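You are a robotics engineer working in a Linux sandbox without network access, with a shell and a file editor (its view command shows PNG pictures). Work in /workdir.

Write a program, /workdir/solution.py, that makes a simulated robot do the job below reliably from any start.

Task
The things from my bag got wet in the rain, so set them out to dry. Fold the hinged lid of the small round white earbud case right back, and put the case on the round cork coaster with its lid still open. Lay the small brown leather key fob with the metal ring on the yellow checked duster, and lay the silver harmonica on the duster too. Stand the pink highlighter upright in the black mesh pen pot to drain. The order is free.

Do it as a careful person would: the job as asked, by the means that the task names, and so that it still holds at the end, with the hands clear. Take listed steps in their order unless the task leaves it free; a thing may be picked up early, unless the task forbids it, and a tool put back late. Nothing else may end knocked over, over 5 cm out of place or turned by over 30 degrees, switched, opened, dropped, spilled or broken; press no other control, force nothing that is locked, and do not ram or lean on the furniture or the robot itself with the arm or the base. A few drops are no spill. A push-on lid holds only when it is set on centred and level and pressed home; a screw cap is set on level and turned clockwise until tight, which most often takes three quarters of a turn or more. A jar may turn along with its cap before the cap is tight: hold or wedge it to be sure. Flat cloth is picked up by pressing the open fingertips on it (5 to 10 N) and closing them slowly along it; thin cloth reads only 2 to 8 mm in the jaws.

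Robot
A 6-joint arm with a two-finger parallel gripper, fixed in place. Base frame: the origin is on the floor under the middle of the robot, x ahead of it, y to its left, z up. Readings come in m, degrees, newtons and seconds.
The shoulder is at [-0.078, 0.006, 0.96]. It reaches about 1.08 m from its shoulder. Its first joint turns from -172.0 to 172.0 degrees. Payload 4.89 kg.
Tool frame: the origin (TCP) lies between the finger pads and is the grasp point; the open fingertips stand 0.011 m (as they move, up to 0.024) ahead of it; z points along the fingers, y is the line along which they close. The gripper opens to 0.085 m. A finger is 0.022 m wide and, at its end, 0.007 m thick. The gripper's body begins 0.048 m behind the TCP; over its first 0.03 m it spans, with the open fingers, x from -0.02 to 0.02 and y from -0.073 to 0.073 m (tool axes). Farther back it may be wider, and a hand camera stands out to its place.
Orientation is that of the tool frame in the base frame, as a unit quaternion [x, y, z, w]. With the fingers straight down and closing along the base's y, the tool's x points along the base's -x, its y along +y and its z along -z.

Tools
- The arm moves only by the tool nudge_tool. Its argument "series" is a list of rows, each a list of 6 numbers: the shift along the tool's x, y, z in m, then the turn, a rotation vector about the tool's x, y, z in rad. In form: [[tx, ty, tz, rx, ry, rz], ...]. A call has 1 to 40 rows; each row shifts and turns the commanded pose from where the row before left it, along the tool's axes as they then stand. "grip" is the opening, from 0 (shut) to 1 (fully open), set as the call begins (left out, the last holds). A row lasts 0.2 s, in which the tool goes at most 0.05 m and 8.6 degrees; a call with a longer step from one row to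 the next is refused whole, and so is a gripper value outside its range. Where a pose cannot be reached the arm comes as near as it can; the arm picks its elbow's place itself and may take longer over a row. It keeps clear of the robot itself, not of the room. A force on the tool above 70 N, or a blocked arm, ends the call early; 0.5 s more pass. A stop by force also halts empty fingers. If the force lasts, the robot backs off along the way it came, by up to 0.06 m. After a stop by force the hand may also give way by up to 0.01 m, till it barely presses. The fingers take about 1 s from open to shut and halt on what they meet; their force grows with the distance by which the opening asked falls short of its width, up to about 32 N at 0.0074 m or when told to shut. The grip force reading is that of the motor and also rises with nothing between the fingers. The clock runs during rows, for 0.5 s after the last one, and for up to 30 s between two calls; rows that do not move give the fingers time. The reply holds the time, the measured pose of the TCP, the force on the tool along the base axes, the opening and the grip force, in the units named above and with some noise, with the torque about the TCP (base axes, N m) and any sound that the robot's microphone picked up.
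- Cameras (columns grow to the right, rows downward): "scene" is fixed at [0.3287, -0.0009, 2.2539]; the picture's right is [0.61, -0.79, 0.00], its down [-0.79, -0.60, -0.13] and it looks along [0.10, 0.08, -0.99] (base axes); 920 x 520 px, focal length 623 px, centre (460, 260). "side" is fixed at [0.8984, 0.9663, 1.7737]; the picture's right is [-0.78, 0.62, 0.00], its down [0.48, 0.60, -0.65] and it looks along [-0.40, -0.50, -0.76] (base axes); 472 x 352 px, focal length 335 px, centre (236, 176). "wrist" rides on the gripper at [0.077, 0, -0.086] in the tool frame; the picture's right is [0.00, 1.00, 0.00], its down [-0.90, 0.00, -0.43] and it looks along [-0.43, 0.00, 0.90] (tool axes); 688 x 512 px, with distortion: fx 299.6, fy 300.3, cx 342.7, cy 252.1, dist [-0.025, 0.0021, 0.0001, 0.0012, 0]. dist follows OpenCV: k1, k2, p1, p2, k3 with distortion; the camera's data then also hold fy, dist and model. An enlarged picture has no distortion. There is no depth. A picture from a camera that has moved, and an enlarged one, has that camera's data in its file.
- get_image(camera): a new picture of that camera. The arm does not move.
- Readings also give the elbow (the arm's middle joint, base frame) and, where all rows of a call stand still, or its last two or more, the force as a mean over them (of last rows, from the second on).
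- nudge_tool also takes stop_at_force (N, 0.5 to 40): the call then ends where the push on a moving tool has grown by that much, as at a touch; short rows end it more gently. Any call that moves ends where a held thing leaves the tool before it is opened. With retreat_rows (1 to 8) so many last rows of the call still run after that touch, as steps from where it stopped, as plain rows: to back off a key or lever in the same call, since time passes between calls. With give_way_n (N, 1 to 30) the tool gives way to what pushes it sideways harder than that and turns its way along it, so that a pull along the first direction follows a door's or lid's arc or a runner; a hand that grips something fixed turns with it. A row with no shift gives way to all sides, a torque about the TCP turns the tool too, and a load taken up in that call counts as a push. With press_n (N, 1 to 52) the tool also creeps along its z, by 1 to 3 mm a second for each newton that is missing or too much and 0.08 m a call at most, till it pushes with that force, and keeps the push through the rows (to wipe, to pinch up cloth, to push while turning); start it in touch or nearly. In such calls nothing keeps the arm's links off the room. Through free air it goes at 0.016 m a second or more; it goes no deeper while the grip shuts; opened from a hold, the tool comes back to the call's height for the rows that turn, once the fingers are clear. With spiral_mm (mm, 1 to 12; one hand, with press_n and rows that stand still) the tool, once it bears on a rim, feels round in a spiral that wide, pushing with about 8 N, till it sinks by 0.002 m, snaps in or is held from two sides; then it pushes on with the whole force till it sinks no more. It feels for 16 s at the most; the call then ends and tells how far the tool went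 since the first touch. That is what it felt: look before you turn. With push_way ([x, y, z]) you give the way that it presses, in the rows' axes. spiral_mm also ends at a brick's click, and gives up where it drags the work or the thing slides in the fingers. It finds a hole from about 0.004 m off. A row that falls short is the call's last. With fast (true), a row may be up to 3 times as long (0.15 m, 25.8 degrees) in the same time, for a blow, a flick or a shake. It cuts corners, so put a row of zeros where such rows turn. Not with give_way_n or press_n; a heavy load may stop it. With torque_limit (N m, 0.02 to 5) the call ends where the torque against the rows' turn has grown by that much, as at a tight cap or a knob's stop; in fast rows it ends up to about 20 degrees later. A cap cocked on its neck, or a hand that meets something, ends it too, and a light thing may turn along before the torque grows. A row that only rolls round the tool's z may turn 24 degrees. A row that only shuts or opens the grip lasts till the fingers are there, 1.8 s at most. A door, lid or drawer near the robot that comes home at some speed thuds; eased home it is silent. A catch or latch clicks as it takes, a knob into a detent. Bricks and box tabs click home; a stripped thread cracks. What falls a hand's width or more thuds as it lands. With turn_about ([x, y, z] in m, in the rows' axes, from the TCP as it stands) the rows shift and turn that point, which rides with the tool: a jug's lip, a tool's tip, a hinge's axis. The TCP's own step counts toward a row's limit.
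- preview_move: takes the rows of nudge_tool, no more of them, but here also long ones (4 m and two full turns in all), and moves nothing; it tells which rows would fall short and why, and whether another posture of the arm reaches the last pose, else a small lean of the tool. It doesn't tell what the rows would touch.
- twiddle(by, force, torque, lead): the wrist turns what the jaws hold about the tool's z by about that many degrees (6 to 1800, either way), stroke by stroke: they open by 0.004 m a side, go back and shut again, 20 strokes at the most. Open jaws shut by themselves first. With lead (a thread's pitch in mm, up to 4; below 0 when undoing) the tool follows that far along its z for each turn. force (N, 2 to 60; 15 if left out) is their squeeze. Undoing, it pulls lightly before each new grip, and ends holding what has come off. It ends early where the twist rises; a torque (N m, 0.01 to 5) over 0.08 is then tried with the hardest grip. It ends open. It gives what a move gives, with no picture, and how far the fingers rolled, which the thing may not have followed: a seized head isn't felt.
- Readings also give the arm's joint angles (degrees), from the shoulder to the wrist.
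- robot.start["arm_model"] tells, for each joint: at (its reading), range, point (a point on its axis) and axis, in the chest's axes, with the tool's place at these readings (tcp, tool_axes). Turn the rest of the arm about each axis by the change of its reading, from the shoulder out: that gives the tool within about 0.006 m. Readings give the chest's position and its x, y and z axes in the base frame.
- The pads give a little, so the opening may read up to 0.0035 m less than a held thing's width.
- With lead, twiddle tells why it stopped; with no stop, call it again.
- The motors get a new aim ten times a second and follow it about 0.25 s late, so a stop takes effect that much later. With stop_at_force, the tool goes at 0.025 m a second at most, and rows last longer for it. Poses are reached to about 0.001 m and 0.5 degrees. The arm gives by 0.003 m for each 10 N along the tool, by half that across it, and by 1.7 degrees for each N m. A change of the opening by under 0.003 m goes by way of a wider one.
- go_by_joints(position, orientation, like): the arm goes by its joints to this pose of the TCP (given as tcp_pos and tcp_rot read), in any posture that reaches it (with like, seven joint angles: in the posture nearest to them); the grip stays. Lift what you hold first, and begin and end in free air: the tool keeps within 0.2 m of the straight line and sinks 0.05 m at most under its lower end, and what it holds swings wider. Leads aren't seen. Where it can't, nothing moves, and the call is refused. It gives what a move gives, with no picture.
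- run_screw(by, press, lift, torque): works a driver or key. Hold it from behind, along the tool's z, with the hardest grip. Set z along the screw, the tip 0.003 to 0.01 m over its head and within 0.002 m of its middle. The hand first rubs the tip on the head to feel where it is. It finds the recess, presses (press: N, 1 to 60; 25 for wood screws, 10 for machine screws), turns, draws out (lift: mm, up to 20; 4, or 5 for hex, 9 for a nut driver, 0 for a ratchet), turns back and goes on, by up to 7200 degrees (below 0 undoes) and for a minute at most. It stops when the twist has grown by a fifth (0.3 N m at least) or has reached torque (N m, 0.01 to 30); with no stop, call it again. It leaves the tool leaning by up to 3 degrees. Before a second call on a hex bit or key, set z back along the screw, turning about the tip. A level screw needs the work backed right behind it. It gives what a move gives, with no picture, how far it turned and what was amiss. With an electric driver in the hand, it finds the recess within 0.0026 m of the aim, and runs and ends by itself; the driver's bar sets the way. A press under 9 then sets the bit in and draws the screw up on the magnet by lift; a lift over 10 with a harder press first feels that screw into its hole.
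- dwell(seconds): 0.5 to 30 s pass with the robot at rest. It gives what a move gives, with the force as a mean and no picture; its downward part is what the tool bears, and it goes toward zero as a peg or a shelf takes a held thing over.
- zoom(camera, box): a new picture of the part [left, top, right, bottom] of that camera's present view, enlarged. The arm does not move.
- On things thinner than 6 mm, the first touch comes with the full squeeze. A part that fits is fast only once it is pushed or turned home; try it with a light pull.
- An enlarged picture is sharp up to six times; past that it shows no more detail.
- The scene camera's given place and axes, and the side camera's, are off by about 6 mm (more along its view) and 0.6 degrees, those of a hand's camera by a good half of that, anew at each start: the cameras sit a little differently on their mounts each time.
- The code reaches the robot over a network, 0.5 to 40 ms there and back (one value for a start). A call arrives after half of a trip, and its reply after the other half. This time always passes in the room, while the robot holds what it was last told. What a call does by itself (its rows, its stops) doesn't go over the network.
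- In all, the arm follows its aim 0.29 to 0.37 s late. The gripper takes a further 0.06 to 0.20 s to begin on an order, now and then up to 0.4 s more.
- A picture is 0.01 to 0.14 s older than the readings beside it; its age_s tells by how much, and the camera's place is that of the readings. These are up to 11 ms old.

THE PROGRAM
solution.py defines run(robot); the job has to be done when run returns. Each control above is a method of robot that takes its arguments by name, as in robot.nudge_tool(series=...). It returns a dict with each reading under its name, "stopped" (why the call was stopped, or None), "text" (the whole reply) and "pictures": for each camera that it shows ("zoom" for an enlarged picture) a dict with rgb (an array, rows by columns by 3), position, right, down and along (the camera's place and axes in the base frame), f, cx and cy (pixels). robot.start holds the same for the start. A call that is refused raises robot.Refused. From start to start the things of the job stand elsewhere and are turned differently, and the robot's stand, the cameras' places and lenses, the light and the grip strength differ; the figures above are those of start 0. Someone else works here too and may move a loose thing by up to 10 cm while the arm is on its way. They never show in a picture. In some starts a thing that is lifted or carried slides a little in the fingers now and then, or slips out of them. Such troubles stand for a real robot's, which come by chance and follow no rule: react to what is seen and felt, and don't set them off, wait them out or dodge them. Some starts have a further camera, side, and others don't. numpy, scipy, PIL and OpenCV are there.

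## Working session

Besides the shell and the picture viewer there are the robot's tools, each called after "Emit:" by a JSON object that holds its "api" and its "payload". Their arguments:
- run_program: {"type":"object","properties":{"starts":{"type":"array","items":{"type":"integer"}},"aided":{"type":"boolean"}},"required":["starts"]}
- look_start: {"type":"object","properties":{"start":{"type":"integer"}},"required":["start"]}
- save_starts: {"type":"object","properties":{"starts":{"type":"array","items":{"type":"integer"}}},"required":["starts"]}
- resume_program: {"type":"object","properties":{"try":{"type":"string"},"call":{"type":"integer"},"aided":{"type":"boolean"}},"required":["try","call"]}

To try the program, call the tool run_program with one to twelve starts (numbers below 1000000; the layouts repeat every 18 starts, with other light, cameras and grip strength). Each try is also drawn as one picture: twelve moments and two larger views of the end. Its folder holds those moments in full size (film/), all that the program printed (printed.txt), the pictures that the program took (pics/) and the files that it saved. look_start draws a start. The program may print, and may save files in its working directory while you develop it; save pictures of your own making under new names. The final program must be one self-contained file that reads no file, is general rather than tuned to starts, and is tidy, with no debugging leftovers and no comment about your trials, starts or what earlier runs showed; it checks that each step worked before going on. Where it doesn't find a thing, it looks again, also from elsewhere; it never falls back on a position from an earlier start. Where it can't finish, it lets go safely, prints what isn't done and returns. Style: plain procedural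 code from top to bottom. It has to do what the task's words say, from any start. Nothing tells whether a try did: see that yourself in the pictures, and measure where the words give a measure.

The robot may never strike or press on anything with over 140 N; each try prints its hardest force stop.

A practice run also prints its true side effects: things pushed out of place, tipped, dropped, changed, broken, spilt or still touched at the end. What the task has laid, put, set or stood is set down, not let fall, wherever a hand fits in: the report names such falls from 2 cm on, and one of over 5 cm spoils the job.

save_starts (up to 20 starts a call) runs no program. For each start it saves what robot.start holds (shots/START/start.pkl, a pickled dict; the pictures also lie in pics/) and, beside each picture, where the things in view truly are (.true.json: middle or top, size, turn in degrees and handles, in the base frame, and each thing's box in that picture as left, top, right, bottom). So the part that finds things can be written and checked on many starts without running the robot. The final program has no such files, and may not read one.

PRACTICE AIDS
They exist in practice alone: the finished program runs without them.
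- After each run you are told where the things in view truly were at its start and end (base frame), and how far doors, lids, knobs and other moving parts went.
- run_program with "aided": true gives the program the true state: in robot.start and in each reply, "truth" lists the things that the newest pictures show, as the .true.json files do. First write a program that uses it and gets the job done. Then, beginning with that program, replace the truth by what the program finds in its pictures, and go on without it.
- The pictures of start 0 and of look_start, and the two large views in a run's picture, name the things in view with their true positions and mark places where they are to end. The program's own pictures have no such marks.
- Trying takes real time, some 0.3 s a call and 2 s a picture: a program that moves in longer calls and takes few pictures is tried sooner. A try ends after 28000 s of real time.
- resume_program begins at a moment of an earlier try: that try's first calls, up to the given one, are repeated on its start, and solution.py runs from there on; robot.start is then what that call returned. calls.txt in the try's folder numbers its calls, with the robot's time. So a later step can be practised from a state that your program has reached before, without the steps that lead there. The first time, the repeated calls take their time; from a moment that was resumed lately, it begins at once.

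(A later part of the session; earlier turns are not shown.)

View /tmp/a.png

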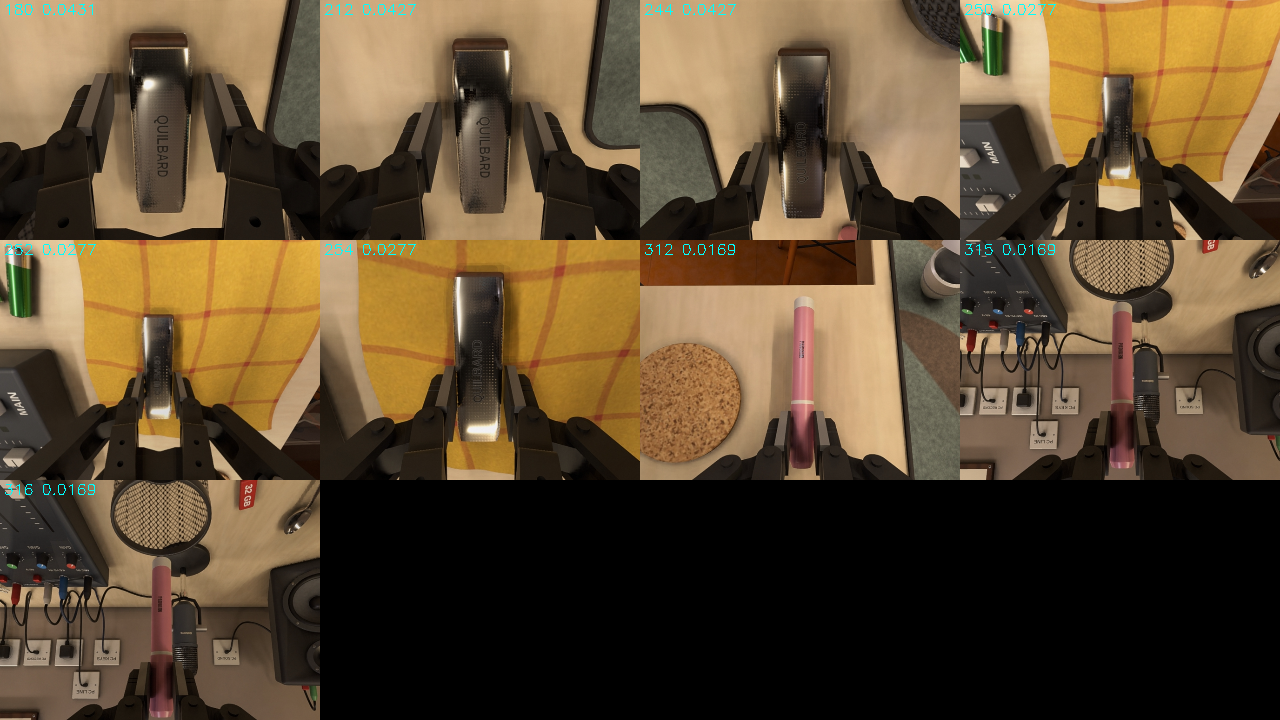

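```bash
cd /workdir/dev && wc -l p*.py && cat p0_head.py p1_shapes.py
```

```text
   79 p0_head.py
  151 p1_shapes.py
  106 p2_pics.py
  117 p3_fit.py
  194 p4_map.py
  173 p5_move.py
  259 p6_look.py
  443 p7_jobs.py
   66 p9_dev.py
   35 prof.py
 1623 total
"""Set the wet things out to dry.

The hand camera surveys the desk, calibrates itself and builds a height map.
Each thing is found by its colour and outline and measured by fitting an edge
model to enlarged pictures.  Grasps, paths and set-downs are chosen for reach
and clearance.  Every step is checked, and repeated where it did not work.

Lengths are in metres and angles in degrees; a pose is a 4 x 4 matrix.
"""
import contextlib
import functools
import itertools
from types import SimpleNamespace

import cv2
import numpy as np
from scipy import fft, ndimage
from scipy.optimize import least_squares
from scipy.spatial import ConvexHull, cKDTree
from scipy.spatial.transform import Rotation

CASE, FOB, HARMONICA, PEN = "earbud case", "key fob", "harmonica", "highlighter"
COASTER, DUSTER, POT = "coaster", "duster", "pen pot"
X, Y, Z = np.eye(3)

world = SimpleNamespace()


# ---------------------------------------------------------------- geometry

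def shift(offset):
    pose = np.eye(4)
    pose[:3, 3] = offset
    return pose


def turn(axis, angle, about=(0, 0, 0)):
    """The pose that turns by `angle` round `axis` through the point `about`."""
    pose = np.eye(4)
    pose[:3, :3] = cv2.Rodrigues(np.radians(angle) * np.asarray(axis, float))[0]
    pose[:3, 3] = about - pose[:3, :3] @ about
    return pose


def moved(pose, points):
    return points @ pose[:3, :3].T + pose[:3, 3]


def placed_at(pose, point):
    return shift(point - pose[:3, 3]) @ pose


def unit(vectors):
    return vectors / (np.linalg.norm(vectors, axis=-1, keepdims=True) + 1e-12)


def heading(vector):
    return np.degrees(np.arctan2(vector[1], vector[0]))


def lean(vector):
    """The angle between a unit vector and straight up."""
    return np.degrees(np.arccos(np.clip(vector[2], -1, 1)))


def wrapped(angle):
    return (angle + 180) % 360 - 180


def twist(a, b):
    """The rotation vector (rad) from pose a to pose b, in the axes of a."""
    return Rotation.from_matrix(a[:3, :3].T @ b[:3, :3]).as_rotvec()


def gap(a, b):
    """The distance and the angle between two poses."""
    return np.linalg.norm(a[:3, 3] - b[:3, 3]), np.degrees(np.linalg.norm(twist(a, b)))


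# ---------------------------------------------------------------- the shapes of the things

def ring(radius, z, count=36):
    angles = np.linspace(0, 2 * np.pi, count + 1)
    return np.c_[radius * np.cos(angles), radius * np.sin(angles), np.full(count + 1, z)]


def lathe(*profile):
    return np.vstack([ring(radius, z, 24)[:-1] for radius, z in profile])


def corners(x, y, z):
    return np.array(list(itertools.product((-x, x), (-y, y), (-z, z))))


def spaced(line, step):
    """Evenly spaced points of a polyline, each with its direction."""
    run = np.r_[0, np.cumsum(np.linalg.norm(np.diff(line, axis=0), axis=1))]
    at = np.arange(step / 2, run[-1], step)
    index = np.searchsorted(run, at) - 1
    way = unit(line[index + 1] - line[index])
    return np.c_[line[index] + way * (at - run[index])[:, None], way]


def part(solids, lines, pose=np.eye(4)):
    """A rigid part, given in mm: convex solids, and lines that show on them."""
    solids = [moved(pose, solid / 1000) for solid in solids]
    faces = [np.unique(ConvexHull(solid).equations.round(6), axis=0) for solid in solids]
    marks = [spaced(moved(pose, np.array(line) / 1000), 0.002) for line in lines]
    return SimpleNamespace(solids=solids, faces=faces, marks=np.vstack(marks + [np.zeros((0, 6))]))


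def leather():
    """The fob's tag: a slab with two tight and two wide corners."""
    return np.vstack([lathe((radius, -2.5), (radius, 2.5)) + (x, side * (13.3 - radius), 0)
                      for radius, x in ((7, -15.7), (11.5, 11.2)) for side in (-1, 1)])


# The case has its origin under its foot, x to the front, and the lid as a second part.
HINGE = np.array([-0.019, 0, 0.027])
WAIST = np.array([0, 0, 0.021])
HEEL = np.array([-0.009, 0, 0])
LID_OPEN = 105
SHAPES = {
    CASE: [part([lathe((9, 0), (14, 4.5), (17.3, 10), (19, 16), (19, 27)), corners(1.1, 5.3, 1.1) + HINGE * 1000],
                [ring(19, 27), ring(16, 27), ring(19, 17.6)]),
           part([lathe((19, 27), (18.5, 32), (17.3, 35.8)), lathe((15.2, 35.8), (13.7, 40.5)),
                 lathe((10, 40.5), (8.3, 44.4))],
                [ring(19, 27), ring(17.3, 35.8), ring(15.1, 36.3), ring(13.7, 40.5),
                 ring(9.9, 41), ring(8.3, 44.4)])],
    FOB: [part([leather()],
               [ring(1, 3) * (19.1, 10.4, 1), ring(8.3, 0) + (4.8, -27.3, 0),
                ring(10.3, 0) + (4.8, -27.3, 0),
                [(-0.7, -13, 2), (-0.7, -19, 2), (10.3, -19, 2), (10.3, -13, 2)]])],
    HARMONICA: [part([np.vstack([corners(51, 12.8, 3.5), corners(45, 12.8, 7.5), corners(44, 9, 10.3)])], [])],
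    PEN: [part([lathe((7.75, -61), (7.75, 19)), lathe((8.1, 17), (8.35, 19.7), (8.35, 57), (6.9, 61))],
               [ring(7.8, -52.5), ring(8.1, 17), ring(8.35, 19.7)], turn(Y, 90))],
    COASTER: [part([lathe((50, 0), (50, 6))], [])],
    POT: [part([], [ring(40.4, 96.5), ring(37, 96.5), ring(38.5, 4)])],
}


def parts_of(name, lid):
    """The parts of a thing, each with its pose in the thing's own frame."""
    return list(zip(SHAPES[name], (np.eye(4), turn(-Y, lid, HINGE))))


def body_points(name, lid=0):
    return np.vstack([moved(pose, np.vstack(piece.solids + [piece.marks[:, :3]]))
                      for piece, pose in parts_of(name, lid)])


def middle_of(name, pose):
    return moved(pose, WAIST * (name == CASE))


def visible_edges(name, pose, lid, eye):
    """The edge points that an eye sees, their directions and the number of their part."""
    pieces = [(piece, pose @ local) for piece, local in parts_of(name, lid)]
    rows = []
    for number, (piece, place) in enumerate(pieces):
        own_eye = moved(np.linalg.inv(place), eye)
        ahead = unit(-own_eye)
        across = unit(np.cross(ahead, (0.53, 0.84, 0.11)))
        axes = np.c_[across, np.cross(ahead, across), ahead]
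        edges = [piece.marks]
        for solid in piece.solids:
            seen = (solid - own_eye) @ axes
            outline = cv2.convexHull(np.float32(seen[:, :2] / seen[:, 2:]), returnPoints=False).ravel()
            edges.append(spaced(solid[np.r_[outline, outline[0]]], 0.002))
        edges = np.vstack(edges)
        rows.append(np.c_[moved(place, edges[:, :3]), edges[:, 3:] @ place[:3, :3].T,
                          np.full(len(edges), number)])
    rows = np.vstack(rows)
    for piece, place in pieces:
        back = np.linalg.inv(place)
        for faces in piece.faces:
            near = moved(back, rows[:, :3]) @ faces[:, :3].T + faces[:, 3] + 0.0004
            slope = moved(back, eye) @ faces[:, :3].T + faces[:, 3] - near
            crossing = -near / (slope + 1e-12)
            enters = np.where(slope < 0, crossing, 0).max(1)
            leaves = np.where(slope >= 0, crossing, 1).min(1)
            rows = rows[enters >= leaves]
    return rows[:, :3], rows[:, 3:6], rows[:, 6]


# ---------------------------------------------------------------- the shape of the hand

FULL_OPENING = 0.085
CAMERA = np.array([0.077, 0, -0.086])
POINTING_DOWN = turn(X, 180)


def fingertip(opening):
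    """How far the fingertips stand ahead of the TCP; they swing forward as they close."""
    return np.sqrt(0.0575 ** 2 - (opening / 2 - 0.0055) ** 2) - 0.033


def block(front, back):
    """The corners of a block between two sections, each (x from, x to, y from, y to, z)."""
    return np.array([(x, y, face[4]) for face in (front, back) for x in face[:2] for y in face[2:4]])


def finger_blocks(opening):
    tip, half = fingertip(opening), opening / 2
    sections = [(-0.011, 0.011, half, half + 0.0075, tip),
                (-0.011, 0.011, half, half + 0.014, tip - 0.034),
                (-0.02, 0.02, half + 0.001, half + 0.031, tip - 0.05),
                (-0.02, 0.02, 0.008, 0.073, -0.072)]
    finger = [block(front, back) for front, back in zip(sections, sections[1:])]
    return finger + [piece * (1, -1, 1) for piece in finger]


def skin(piece, step):
    """Points on the surface of a block."""
    piece = piece.reshape(2, 2, 2, 3)
    counts = [int(np.abs(np.diff(piece, axis=axis)).max() / step) + 2 for axis in range(3)]
    at = np.array(list(itertools.product(*[np.linspace(0, 1, count) for count in counts])))
    at = at[((at == 0) | (at == 1)).any(1)]
    share = np.stack([1 - at, at], -1)
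    return np.einsum("ni,nj,nk,ijkd->nd", share[:, 0], share[:, 1], share[:, 2], piece)


@functools.cache
def hand_points(opening):
    palm = block((-0.038, 0.038, -0.045, 0.045, -0.068), (-0.043, 0.043, -0.045, 0.045, -0.2))
    camera = block((0.04, 0.103, -0.025, 0.025, -0.073), (0.04, 0.113, -0.025, 0.025, -0.125))
    return np.vstack([skin(piece, 0.008) for piece in finger_blocks(opening)]
                     + [skin(palm, 0.014), skin(camera, 0.012)])
```

```bash
cd /workdir/dev && cat p7_jobs.py
```

```text
# ---------------------------------------------------------------- choosing grasps and set-downs

HOVER = 0.07
GOALS = {HARMONICA: DUSTER, FOB: DUSTER, PEN: POT, CASE: COASTER}
WIDTHS = {HARMONICA: 0.027, FOB: 0.046, PEN: 0.017, CASE: 0.038}
SLACK = 0.016
OPEN_ENOUGH = LID_OPEN - 5


def load_points(held):
    """Points of a held thing, close enough together for checking its clearance."""
    points = body_points(held.name, held.lid)
    points = points[::len(points) // 60 + 1]
    return np.vstack([points * (share, 1, 1) for share in (1, 0.7, 0.4, 0.1)])


def pinch(point, depth, width, yaw, pitch, roll=0):
    """The tool pose whose pads meet a thing at a point and end `depth` lower than it."""
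    pose = turn(Z, yaw) @ POINTING_DOWN @ turn(X, roll) @ turn(Y, pitch)
    pad = moved(pose, np.array([(x, 0, fingertip(width) - back) for x in np.linspace(-0.011, 0.011, 23)
                                for back in np.linspace(0, 0.03, 31)]))
    level = pad[:, 2].min() + depth
    contact = pad[np.abs(pad[:, 2] - level) < 0.001].mean(0)
    return shift(point - np.r_[contact[:2], level]) @ pose


def grasps(name):
    """The ways to grip a thing where it lies: (cost, tool pose)."""
    thing = world.things[name]
    centre, length = thing.pose[:3, 3], thing.pose[:3, 0]
    yaw, width = heading(length), WIDTHS[name]
    if name == HARMONICA:
        return [(40 * abs(along) + abs(pitch) / 40 + abs(roll) / 6,
                 pinch(centre + along * length, 0.0065, width, yaw + flip, pitch, roll))
                for along in (0, -0.012, 0.012, -0.024, 0.024) for flip in (0, 180)
                for pitch in (0, -15, 15, 30, 45) for roll in (0, -8, 8)]
    if name == FOB:
        return [(abs(skew) / 15 + abs(pitch) / 30 + abs(roll) / 2,
                 pinch(centre, 0.003, width, yaw + flip + skew, pitch, roll))
                for skew in (0, -12, 12, -24, 24, -34, 34) for flip in (90, 270)
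                for pitch in (0, -12, 12, -24, 24, -33, 33, -40, 42, 50) for roll in (0, -3, 3)]
    if name == PEN:
        # Gripped near one end with the fingers slanting toward the other, it can be swung upright.
        return [(abs(slant - 45) / 20 + 0.4 * (end < 0) + 0.5 * (side < 0) + 30 * abs(along - 0.034),
                 pinch(centre + end * along * length, 0.0075, width, heading(-end * side * length), side * slant))
                for end in (1, -1) for along in (0.034, 0.045)
                for side, slant in ((1, 45), (1, 55), (1, 35), (1, 25), (-1, 30))]
    waist, top = moved(thing.pose, WAIST), thing.pose[:3, 2]
    if lean(top) > 20:
        # The hand leans part of the way with a case that lies: clear of the lid, and able to stand it up.
        return [(abs(bias) / 15 + (flip < 0),
                 pinch(waist, 0.01, width, heading(-flip * top), flip * (0.64 * lean(top) + bias)))
                for flip in (1, -1) for bias in (0, -8, -16, -24, -32)]
    return [(abs(pitch) / 30 + abs(roll) / 5, pinch(waist, 0.013, width, yaw + flip, pitch, roll))
            for flip in (0, 180) for pitch in (0, -12, 12, -24, 24, 36) for roll in (0, -5, 5, -10, 10, -15, 15)]


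def pose_cost(room, pose, opening):
    """What speaks against a pose of the hand: little room or little reach; infinite if it is barred."""
    points = moved(pose, hand_points(opening))
    free = clearance(room, points)
    behind_pads = hand_points(opening)[:, 2] < -0.02
    if free < 0.002 or points[behind_pads, 2].min() < world.desk + 0.01:
        return np.inf
    joints = joints_for(pose)
    if joints is None or arm_clearance(room, joints) < 0.012:
        return np.inf
    if joints_for(shift(HOVER * Z) @ pose, 0.3, joints) is None:
        return np.inf
    return 0.02 / free + abs(joints[6]) / 400 + 8 / joints[3]


def ranked(room, options, opening):
    """The possible ones among (cost, tool pose), the best first."""
    rated = [(cost + pose_cost(room, pose, opening), pose) for cost, pose in options]
    return sorted([entry for entry in rated if np.isfinite(entry[0])], key=lambda entry: entry[0])


def lid_swings(case, lid):
    """The ways to fold the lid back, gripping it by its sides: (cost, tool poses).

    The swing goes on past the lid's stop, so that the case leans back on its heel.
    """
    side = moved(case @ turn(-Y, lid, HINGE), Z * HINGE[2])
    rim = moved(case, HINGE)[2]
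    grip_point = np.r_[side[:2], max(rim + 0.0075, side[2])]
    motions = [turn(-Y, angle, HINGE) for angle in np.linspace(0, LID_OPEN - lid, 19)]
    motions += [turn(-Y, angle, HEEL) @ motions[-1] for angle in (5, 10)]
    motions = [shift(0.002 * Z * (number > 0)) @ case @ motion @ np.linalg.inv(case)
               for number, motion in enumerate(motions)]
    return [(abs(bias) / 30, motions @ pinch(grip_point, 0.0055, WIDTHS[CASE], heading(flip * case[:3, 0]),
                                             12 + bias - flip * (LID_OPEN + 10 - lid) / 2))
            for flip in (1, -1) for bias in (0, -8, 8, -16, 16, -24, 24)]


def best_swing(room, case, lid):
    """The cost and the number of the best way to fold the lid back."""
    costs = [cost + max(pose_cost(room, pose, WIDTHS[CASE] + SLACK) for pose in poses[::10])
             for cost, poses in lid_swings(case, lid)]
    return min(costs), int(np.argmin(costs))


def set_downs(room, held):
    """The ways to set a held thing down at its goal: (cost, tool pose)."""
    goal = world.things[GOALS[held.name]].pose[:3, 3]
    options = []
    for yaw in range(0, 360, 15):
        frame = shift(goal) @ turn(Z, yaw)
        if held.name == PEN:
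            lower_end = np.sign(held.pose[2, 0])
            across = (np.linalg.inv(held.pose) @ turn(Z, 90))[:3, 0]
            upright = turn(Y, 90 * lower_end) @ turn(X, -np.degrees(np.arctan2(across[2], across[1])))
            options.append((0, frame @ shift(0.066 * Z) @ upright))
        elif held.name == CASE and held.lid >= OPEN_ENOUGH:
            options.append((0, frame @ shift(LOOKS[COASTER].top * Z) @ turn(Y, 1)))
        elif held.name == CASE:
            # Until its lid is folded, the case needs room behind it, and room for the hand's swing.
            pose = frame @ shift(LOOKS[COASTER].top * Z + 0.02 * X)
            options.append((min(20, best_swing(room, pose, min(held.lid, 80))[0]), pose))
        else:
            others = [thing_points(name) for name in (FOB, HARMONICA) if name in world.things and name != held.name]
            for flip in (0, 180):
                pose = frame @ shift(0.04 * Y) @ turn(Z, flip) @ held.rest
                points = moved(pose, load_points(held))
                apart = min([cKDTree(other).query(points)[0].min() for other in others] + [0.05])
                inside = cKDTree(thing_points(DUSTER)).query(points)[0].min()
                options.append((0.1 / (apart + 0.001) + 0.05 / min(inside + 0.001, 0.05), pose))
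    return [(cost, pose @ np.linalg.inv(held.pose)) for cost, pose in options]


def as_held(name, tool):
    """A thing as it will sit in the hand: the pads centre it and turn it square to themselves."""
    thing = world.things[name]
    pose = np.linalg.inv(tool) @ thing.pose
    contact = middle_of(name, pose)
    if name != FOB:
        up = tool[2, :3]
        pose = turn(unit(np.cross(Y, up)), np.degrees(np.arcsin(up[1])), contact) @ pose
    lying = turn(Z, -heading(thing.pose[:3, 0])) @ placed_at(thing.pose, np.zeros(3))
    rest = shift(-Z * moved(lying, body_points(name, thing.lid))[:, 2].min()) @ lying
    return SimpleNamespace(name=name, lid=thing.lid, pose=shift(-contact[1] * Y) @ pose, rest=rest,
                           origin=thing.pose, grasp=tool)


def choose_grasp(name):
    """The best grasp of a thing from which it can also be set down at its goal."""
    room = surroundings(name)
    goal_room = surroundings(name, GOALS[name])
    options = [(cost + sum(np.dot(gap(tool, failed), (1000, 1)) < 15 for failed in world.failed_grasps), tool)
               for cost, tool in grasps(name)]
    for cost, tool in ranked(room, options, WIDTHS[name] + SLACK)[:12]:
        if ranked(goal_room, set_downs(goal_room, as_held(name, tool)), WIDTHS[name] + SLACK):
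            log("grasp", name, cost, tool[:3, 3], "z", tool[:3, 2], "x", tool[:3, 0], "y", tool[:3, 1], joints_for(tool), clearance(room, moved(tool, hand_points(WIDTHS[name] + SLACK))))  #DEV
            return tool
    raise RuntimeError(f"there is no room to grip the {name}")


def choose_set_down(held):
    """The best tool pose for setting the held thing down at its goal."""
    room = surroundings(GOALS[held.name])
    options = ranked(room, set_downs(room, held), WIDTHS[held.name] + SLACK)
    if not options:
        raise RuntimeError(f"there is no room for the hand at the {GOALS[held.name]}")
    tool = min(options, key=lambda entry: entry[0] + abs(joints_for(entry[1])[6] - world.joints[6]) / 200)[1]
    log("place", held.name, options[0][0], tool[:3, 3], "z", tool[:3, 2], "x", tool[:3, 0], joints_for(tool))  #DEV
    return tool


# ---------------------------------------------------------------- handling

def holding(name):
    return 0.65 * WIDTHS[name] < world.width < WIDTHS[name] + 0.007


def confirm_hold():
    if not holding(world.held.name):
        raise RuntimeError(f"the {world.held.name} slipped out of the fingers")


def confirm_place(robot, name):
    if not still_there(robot, name):
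        raise RuntimeError(f"the {name} is no longer where it was seen")


def sits_as_before(robot):
    """Check that the held thing has not slid in the fingers; if it has, note how it now sits."""
    confirm_hold()
    held = world.held
    if held.name not in IN_HAND:
        return True
    swept = np.vstack([moved(pose, load_points(held)) for pose in world.tcp @ pivots(held)])
    fit = fit_in_hand(hand_view(robot, swept, past_load=False), held)
    change = np.linalg.inv(held.pose) @ fit.pose
    axis = X if held.name == PEN else Z
    tilt = np.degrees(np.arccos(min(1, axis @ change[:3, :3] @ axis)))
    slide = np.linalg.norm(middle_of(held.name, fit.pose) - middle_of(held.name, held.pose))
    log("sits", held.name, fit.score, "tilt", tilt, "slide", slide, "SLID" * int(tilt > 6 or slide > .005), error(held.name, SimpleNamespace(pose=world.tcp @ held.pose)))  #DEV
    if fit.score < 0.58:
        return False
    if tilt > 6 or slide > 0.005:
        held.pose = fit.pose
        return False
    return True


def rise(robot, height=HOVER):
    return follow(robot, [shift(height * Z) @ world.aim], step=0.012, pause=1)


def pick_up(robot, name):
    opening = WIDTHS[name] + SLACK
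    tool = choose_grasp(name)
    world.failed_grasps.append(tool)
    grasp = np.linalg.inv(world.things[name].pose) @ tool
    travel(robot, shift(HOVER * Z) @ tool, grip=opening / FULL_OPENING)
    confirm_place(robot, name)
    tool = world.things[name].pose @ grasp
    if name in (FOB, PEN):
        # Thin things are gripped right down at the desk, so feel for it.
        swing = (fingertip(WIDTHS[name]) - fingertip(opening)) * -tool[2, 2]
        touched = lower_to(robot, shift(-(swing + 0.006) * Z) @ tool, 3)
        short = world.aim[2, 3] + swing - tool[2, 3]
        log("touch", touched, short, world.tcp[2, 3] - world.aim[2, 3])  #DEV
        if short > 0.0055:
            raise RuntimeError(f"the fingers met something beside the {name}")
        rise(robot, swing + 0.001 if touched else swing + 0.003)
    elif lower_to(robot, tool) and world.aim[2, 3] - tool[2, 3] > 0.003:
        raise RuntimeError(f"the fingers met something beside the {name}")
    confirm_place(robot, name)
    set_opening(robot, WIDTHS[name] + 0.005, 1)
    set_opening(robot, 0, 3)
    log("width", world.width)  #DEV
    if not holding(name):
        raise RuntimeError(f"the fingers did not close on the {name}")
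    world.held = as_held(name, world.tcp)
    del world.things[name]
    if not rise(robot, 0.02) or not holding(name):
        raise RuntimeError(f"the {name} did not come up with the hand")
    world.failed_grasps.pop()


def put_down(robot, tool):
    """Lower the held thing until it stands, with the tool about at this pose, and let it go."""
    name = world.held.name
    touched = lower_to(robot, shift(-0.012 * Z) @ tool, 3)
    short = world.aim[2, 3] - tool[2, 3]
    log("down", touched, short, world.width)  #DEV
    confirm_hold()
    if not touched or short > 0.025:
        raise RuntimeError(f"the {name} did not come to rest where it should")
    if name == CASE and sits_as_before(robot):
        # The open case only just balances, so its foot has to lie quite flat when it is let go.
        press_down(robot, 12)
        press_down(robot, 2)
    inhand(robot, "down")  #DEV
    let_go(robot)


def let_go(robot):
    """Open the fingers gently and draw the hand out upward."""
    held, world.held = world.held, None
    width = world.width
    if held:
        pose = world.tcp @ held.pose
        world.things[held.name] = SimpleNamespace(pose=pose, lid=held.lid)
        note_place(held.name, pose)
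    set_opening(robot, width + 0.005, 4)
    set_opening(robot, width + SLACK)
    rise(robot)


def carry_to_goal(robot):
    goal = GOALS[world.held.name]
    sits_as_before(robot)
    for _ in range(3):
        tool, seen_at = choose_set_down(world.held), world.things[goal].pose[:3, 3]
        travel(robot, shift((LOOKS[goal].top + 0.022) * Z) @ tool)
        if sits_as_before(robot):
            break
    confirm_place(robot, goal)
    tool = shift(world.things[goal].pose[:3, 3] - seen_at) @ tool
    lower_to(robot, shift((0.75 * LOOKS[goal].top + 0.004) * Z) @ tool, 3)
    confirm_hold()
    confirm_place(robot, goal)
    put_down(robot, tool)


def fold_lid_back(robot):
    """Grip the lid by its sides and swing it round its hinge to the stop."""
    case = world.things[CASE]
    number = best_swing(surroundings(CASE, COASTER), case.pose, case.lid)[1]
    first = lid_swings(case.pose, case.lid)[number][1][0]
    log("swing", number)  #DEV
    travel(robot, shift(0.045 * Z) @ first, grip=(WIDTHS[CASE] + SLACK) / FULL_OPENING)
    confirm_place(robot, CASE)
    case = world.things[CASE]
    poses = lid_swings(case.pose, case.lid)[number][1]
    if lower_to(robot, poses[0]):
        raise RuntimeError("the fingers met something beside the lid")
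    set_opening(robot, WIDTHS[CASE] + 0.004, 1)
    set_opening(robot, WIDTHS[CASE] - 0.005, 3)
    log("lid width", world.width)  #DEV
    if world.width < WIDTHS[CASE] - 0.004:
        raise RuntimeError("the fingers did not close on the lid")
    follow(robot, poses[1:], pause=1, stop_at_force=15)
    let_go(robot)
    case.pose, case.lid = case.pose @ turn(-Y, 45, HEEL), LID_OPEN
    note_place(CASE, case.pose)


def take_back(robot):
    """Bring the held thing over the place that it came from, lying as it did there if the hand can."""
    held = world.held
    tool = held.origin @ np.linalg.inv(held.pose)
    if not np.isfinite(pose_cost(surroundings(), tool, WIDTHS[held.name] + SLACK)):
        tool = held.grasp
    lowest = moved(tool @ held.pose, load_points(held))[:, 2].min()
    rise(robot, 0.01)
    travel(robot, shift((world.desk + 0.025 - lowest) * Z) @ tool)


def recover(robot):
    """After a step has failed: put back what is held, or else set it down on the spot, and draw back."""
    set_opening(robot, 0 if world.held else world.width + 0.004)
    if world.held and holding(world.held.name):
        with contextlib.suppress(RuntimeError, robot.Refused):
            take_back(robot)
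    if world.held and holding(world.held.name):
        lower_to(robot, shift((world.desk - world.aim[2, 3]) * Z) @ world.aim, 3)
        let_go(robot)
    if world.held:
        note_place(world.held.name, world.tcp @ world.held.pose)
        world.held = None
    rise(robot, max(0, world.desk + 0.1 - world.aim[2, 3]))


# ---------------------------------------------------------------- checking

def pen_stands_in_pot(robot):
    """Whether the highlighter passes through the pot's mouth, seen aslant from three sides."""
    pot = world.things[POT].pose[:3, 3]
    mouth = pot + Z * (LOOKS[POT].top - 0.01)
    grid = level_grid(mouth, 90, 0.001)
    pink = np.linalg.norm(grid - mouth, axis=2) < 0.04
    for view in scan(robot, POT, pot, slant=18).close:
        pink &= (shades(sample(view, grid)[0]) - world.wood) @ (1, -1, 0) > 0.25
    log("pink", pink.sum())  #DEV
    if not 60 < pink.sum() < 1500:
        return False
    world.things[PEN] = SimpleNamespace(pose=shift(grid[pink].mean(0) - 0.024 * Z) @ turn(Y, 90), lid=0)
    return True


def is_in_place(robot, name):
    """Look at a thing and at its goal, and tell whether it is there."""
    goal = GOALS[name]
    locate(robot, goal)
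    middle = world.things[goal].pose[:3, 3]
    if name == PEN:
        if PEN in world.handled and pen_stands_in_pot(robot):
            return True
        locate(robot, PEN)
        return False
    locate(robot, name)
    thing = world.things[name]
    if name == CASE:
        stands = np.linalg.norm((thing.pose[:3, 3] - middle)[:2]) < 0.03 and lean(thing.pose[:3, 2]) < 10
        return stands and (thing.lid >= OPEN_ENOUGH
                           or np.isfinite(best_swing(surroundings(CASE, COASTER), thing.pose, thing.lid)[0]))
    outline = cv2.convexHull(np.float32(thing_points(DUSTER)[:, :2]))
    return all(cv2.pointPolygonTest(outline, (float(x), float(y)), True) > 0.008 for x, y, _ in thing_points(name))


def set_out(robot, name):
    """Work on one thing until it is seen to be right; tell whether it was right from the first."""
    troubles = 0
    for step in itertools.count():
        try:
            placed = is_in_place(robot, name)
            if placed and (name != CASE or world.things[CASE].lid >= OPEN_ENOUGH):
                world.undone.pop(name, None)
                return step == 0
            world.undone[name] = "its lid is not folded right back" if placed else "it is not set in its place"
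            if step == 10 or troubles == 4:
                return False
            world.handled.add(name)
            world.measured.discard(name)
            if placed:
                fold_lid_back(robot)
            else:
                pick_up(robot, name)
                carry_to_goal(robot)
        except (RuntimeError, robot.Refused) as trouble:
            log("TROUBLE", name, trouble)  #DEV
            troubles += 1
            world.undone[name] = str(trouble)
            world.measured -= {name, GOALS[name]}
            recover(robot)
            if step == 10 or troubles > 4:
                return False
        except LookupError as trouble:
            world.undone[name] = str(trouble)
            return False


# ---------------------------------------------------------------- the job

def begin(robot):
    start = robot.start
    take_readings(start)
    world.aim, world.steady = world.tcp, 15
    world.arm, world.chest = start["arm_model"], np.array(start["chest position"])
    world.base = world.chest + world.arm["point"][0]
    world.camera, world.camera_tcp = as_view(start["pictures"]["wrist"]), world.tcp
    world.mount = np.zeros(6)
    world.desk = 0.75  # A usual desk, until it is measured.
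    world.heights = np.zeros((CELLS, CELLS), np.float32)
    world.solid = np.zeros((CELLS, CELLS), bool)
    world.overview, world.failed_grasps = [], []
    world.things, world.last_place = {}, {}
    world.held, world.handled, world.measured = None, set(), set()
    world.undone = {name: "not begun" for name in GOALS}


def run(robot):
    begin(robot)
    for _ in range(4):
        try:
            if world.undone:
                survey(robot)
            for name in (CASE, FOB, PEN, POT, COASTER):
                if name not in world.last_place:
                    with contextlib.suppress(LookupError):
                        locate(robot, name)
            # The job is done once a whole round finds nothing left to do.
            if all([set_out(robot, name) for name in GOALS]):
                break
        except (RuntimeError, robot.Refused):
            log("TROUBLE outside", __import__("traceback").format_exc())  #DEV
            recover(robot)
        world.measured.clear()
    for name, reason in world.undone.items():
        print(f"Not done: {name}: {reason}")
```

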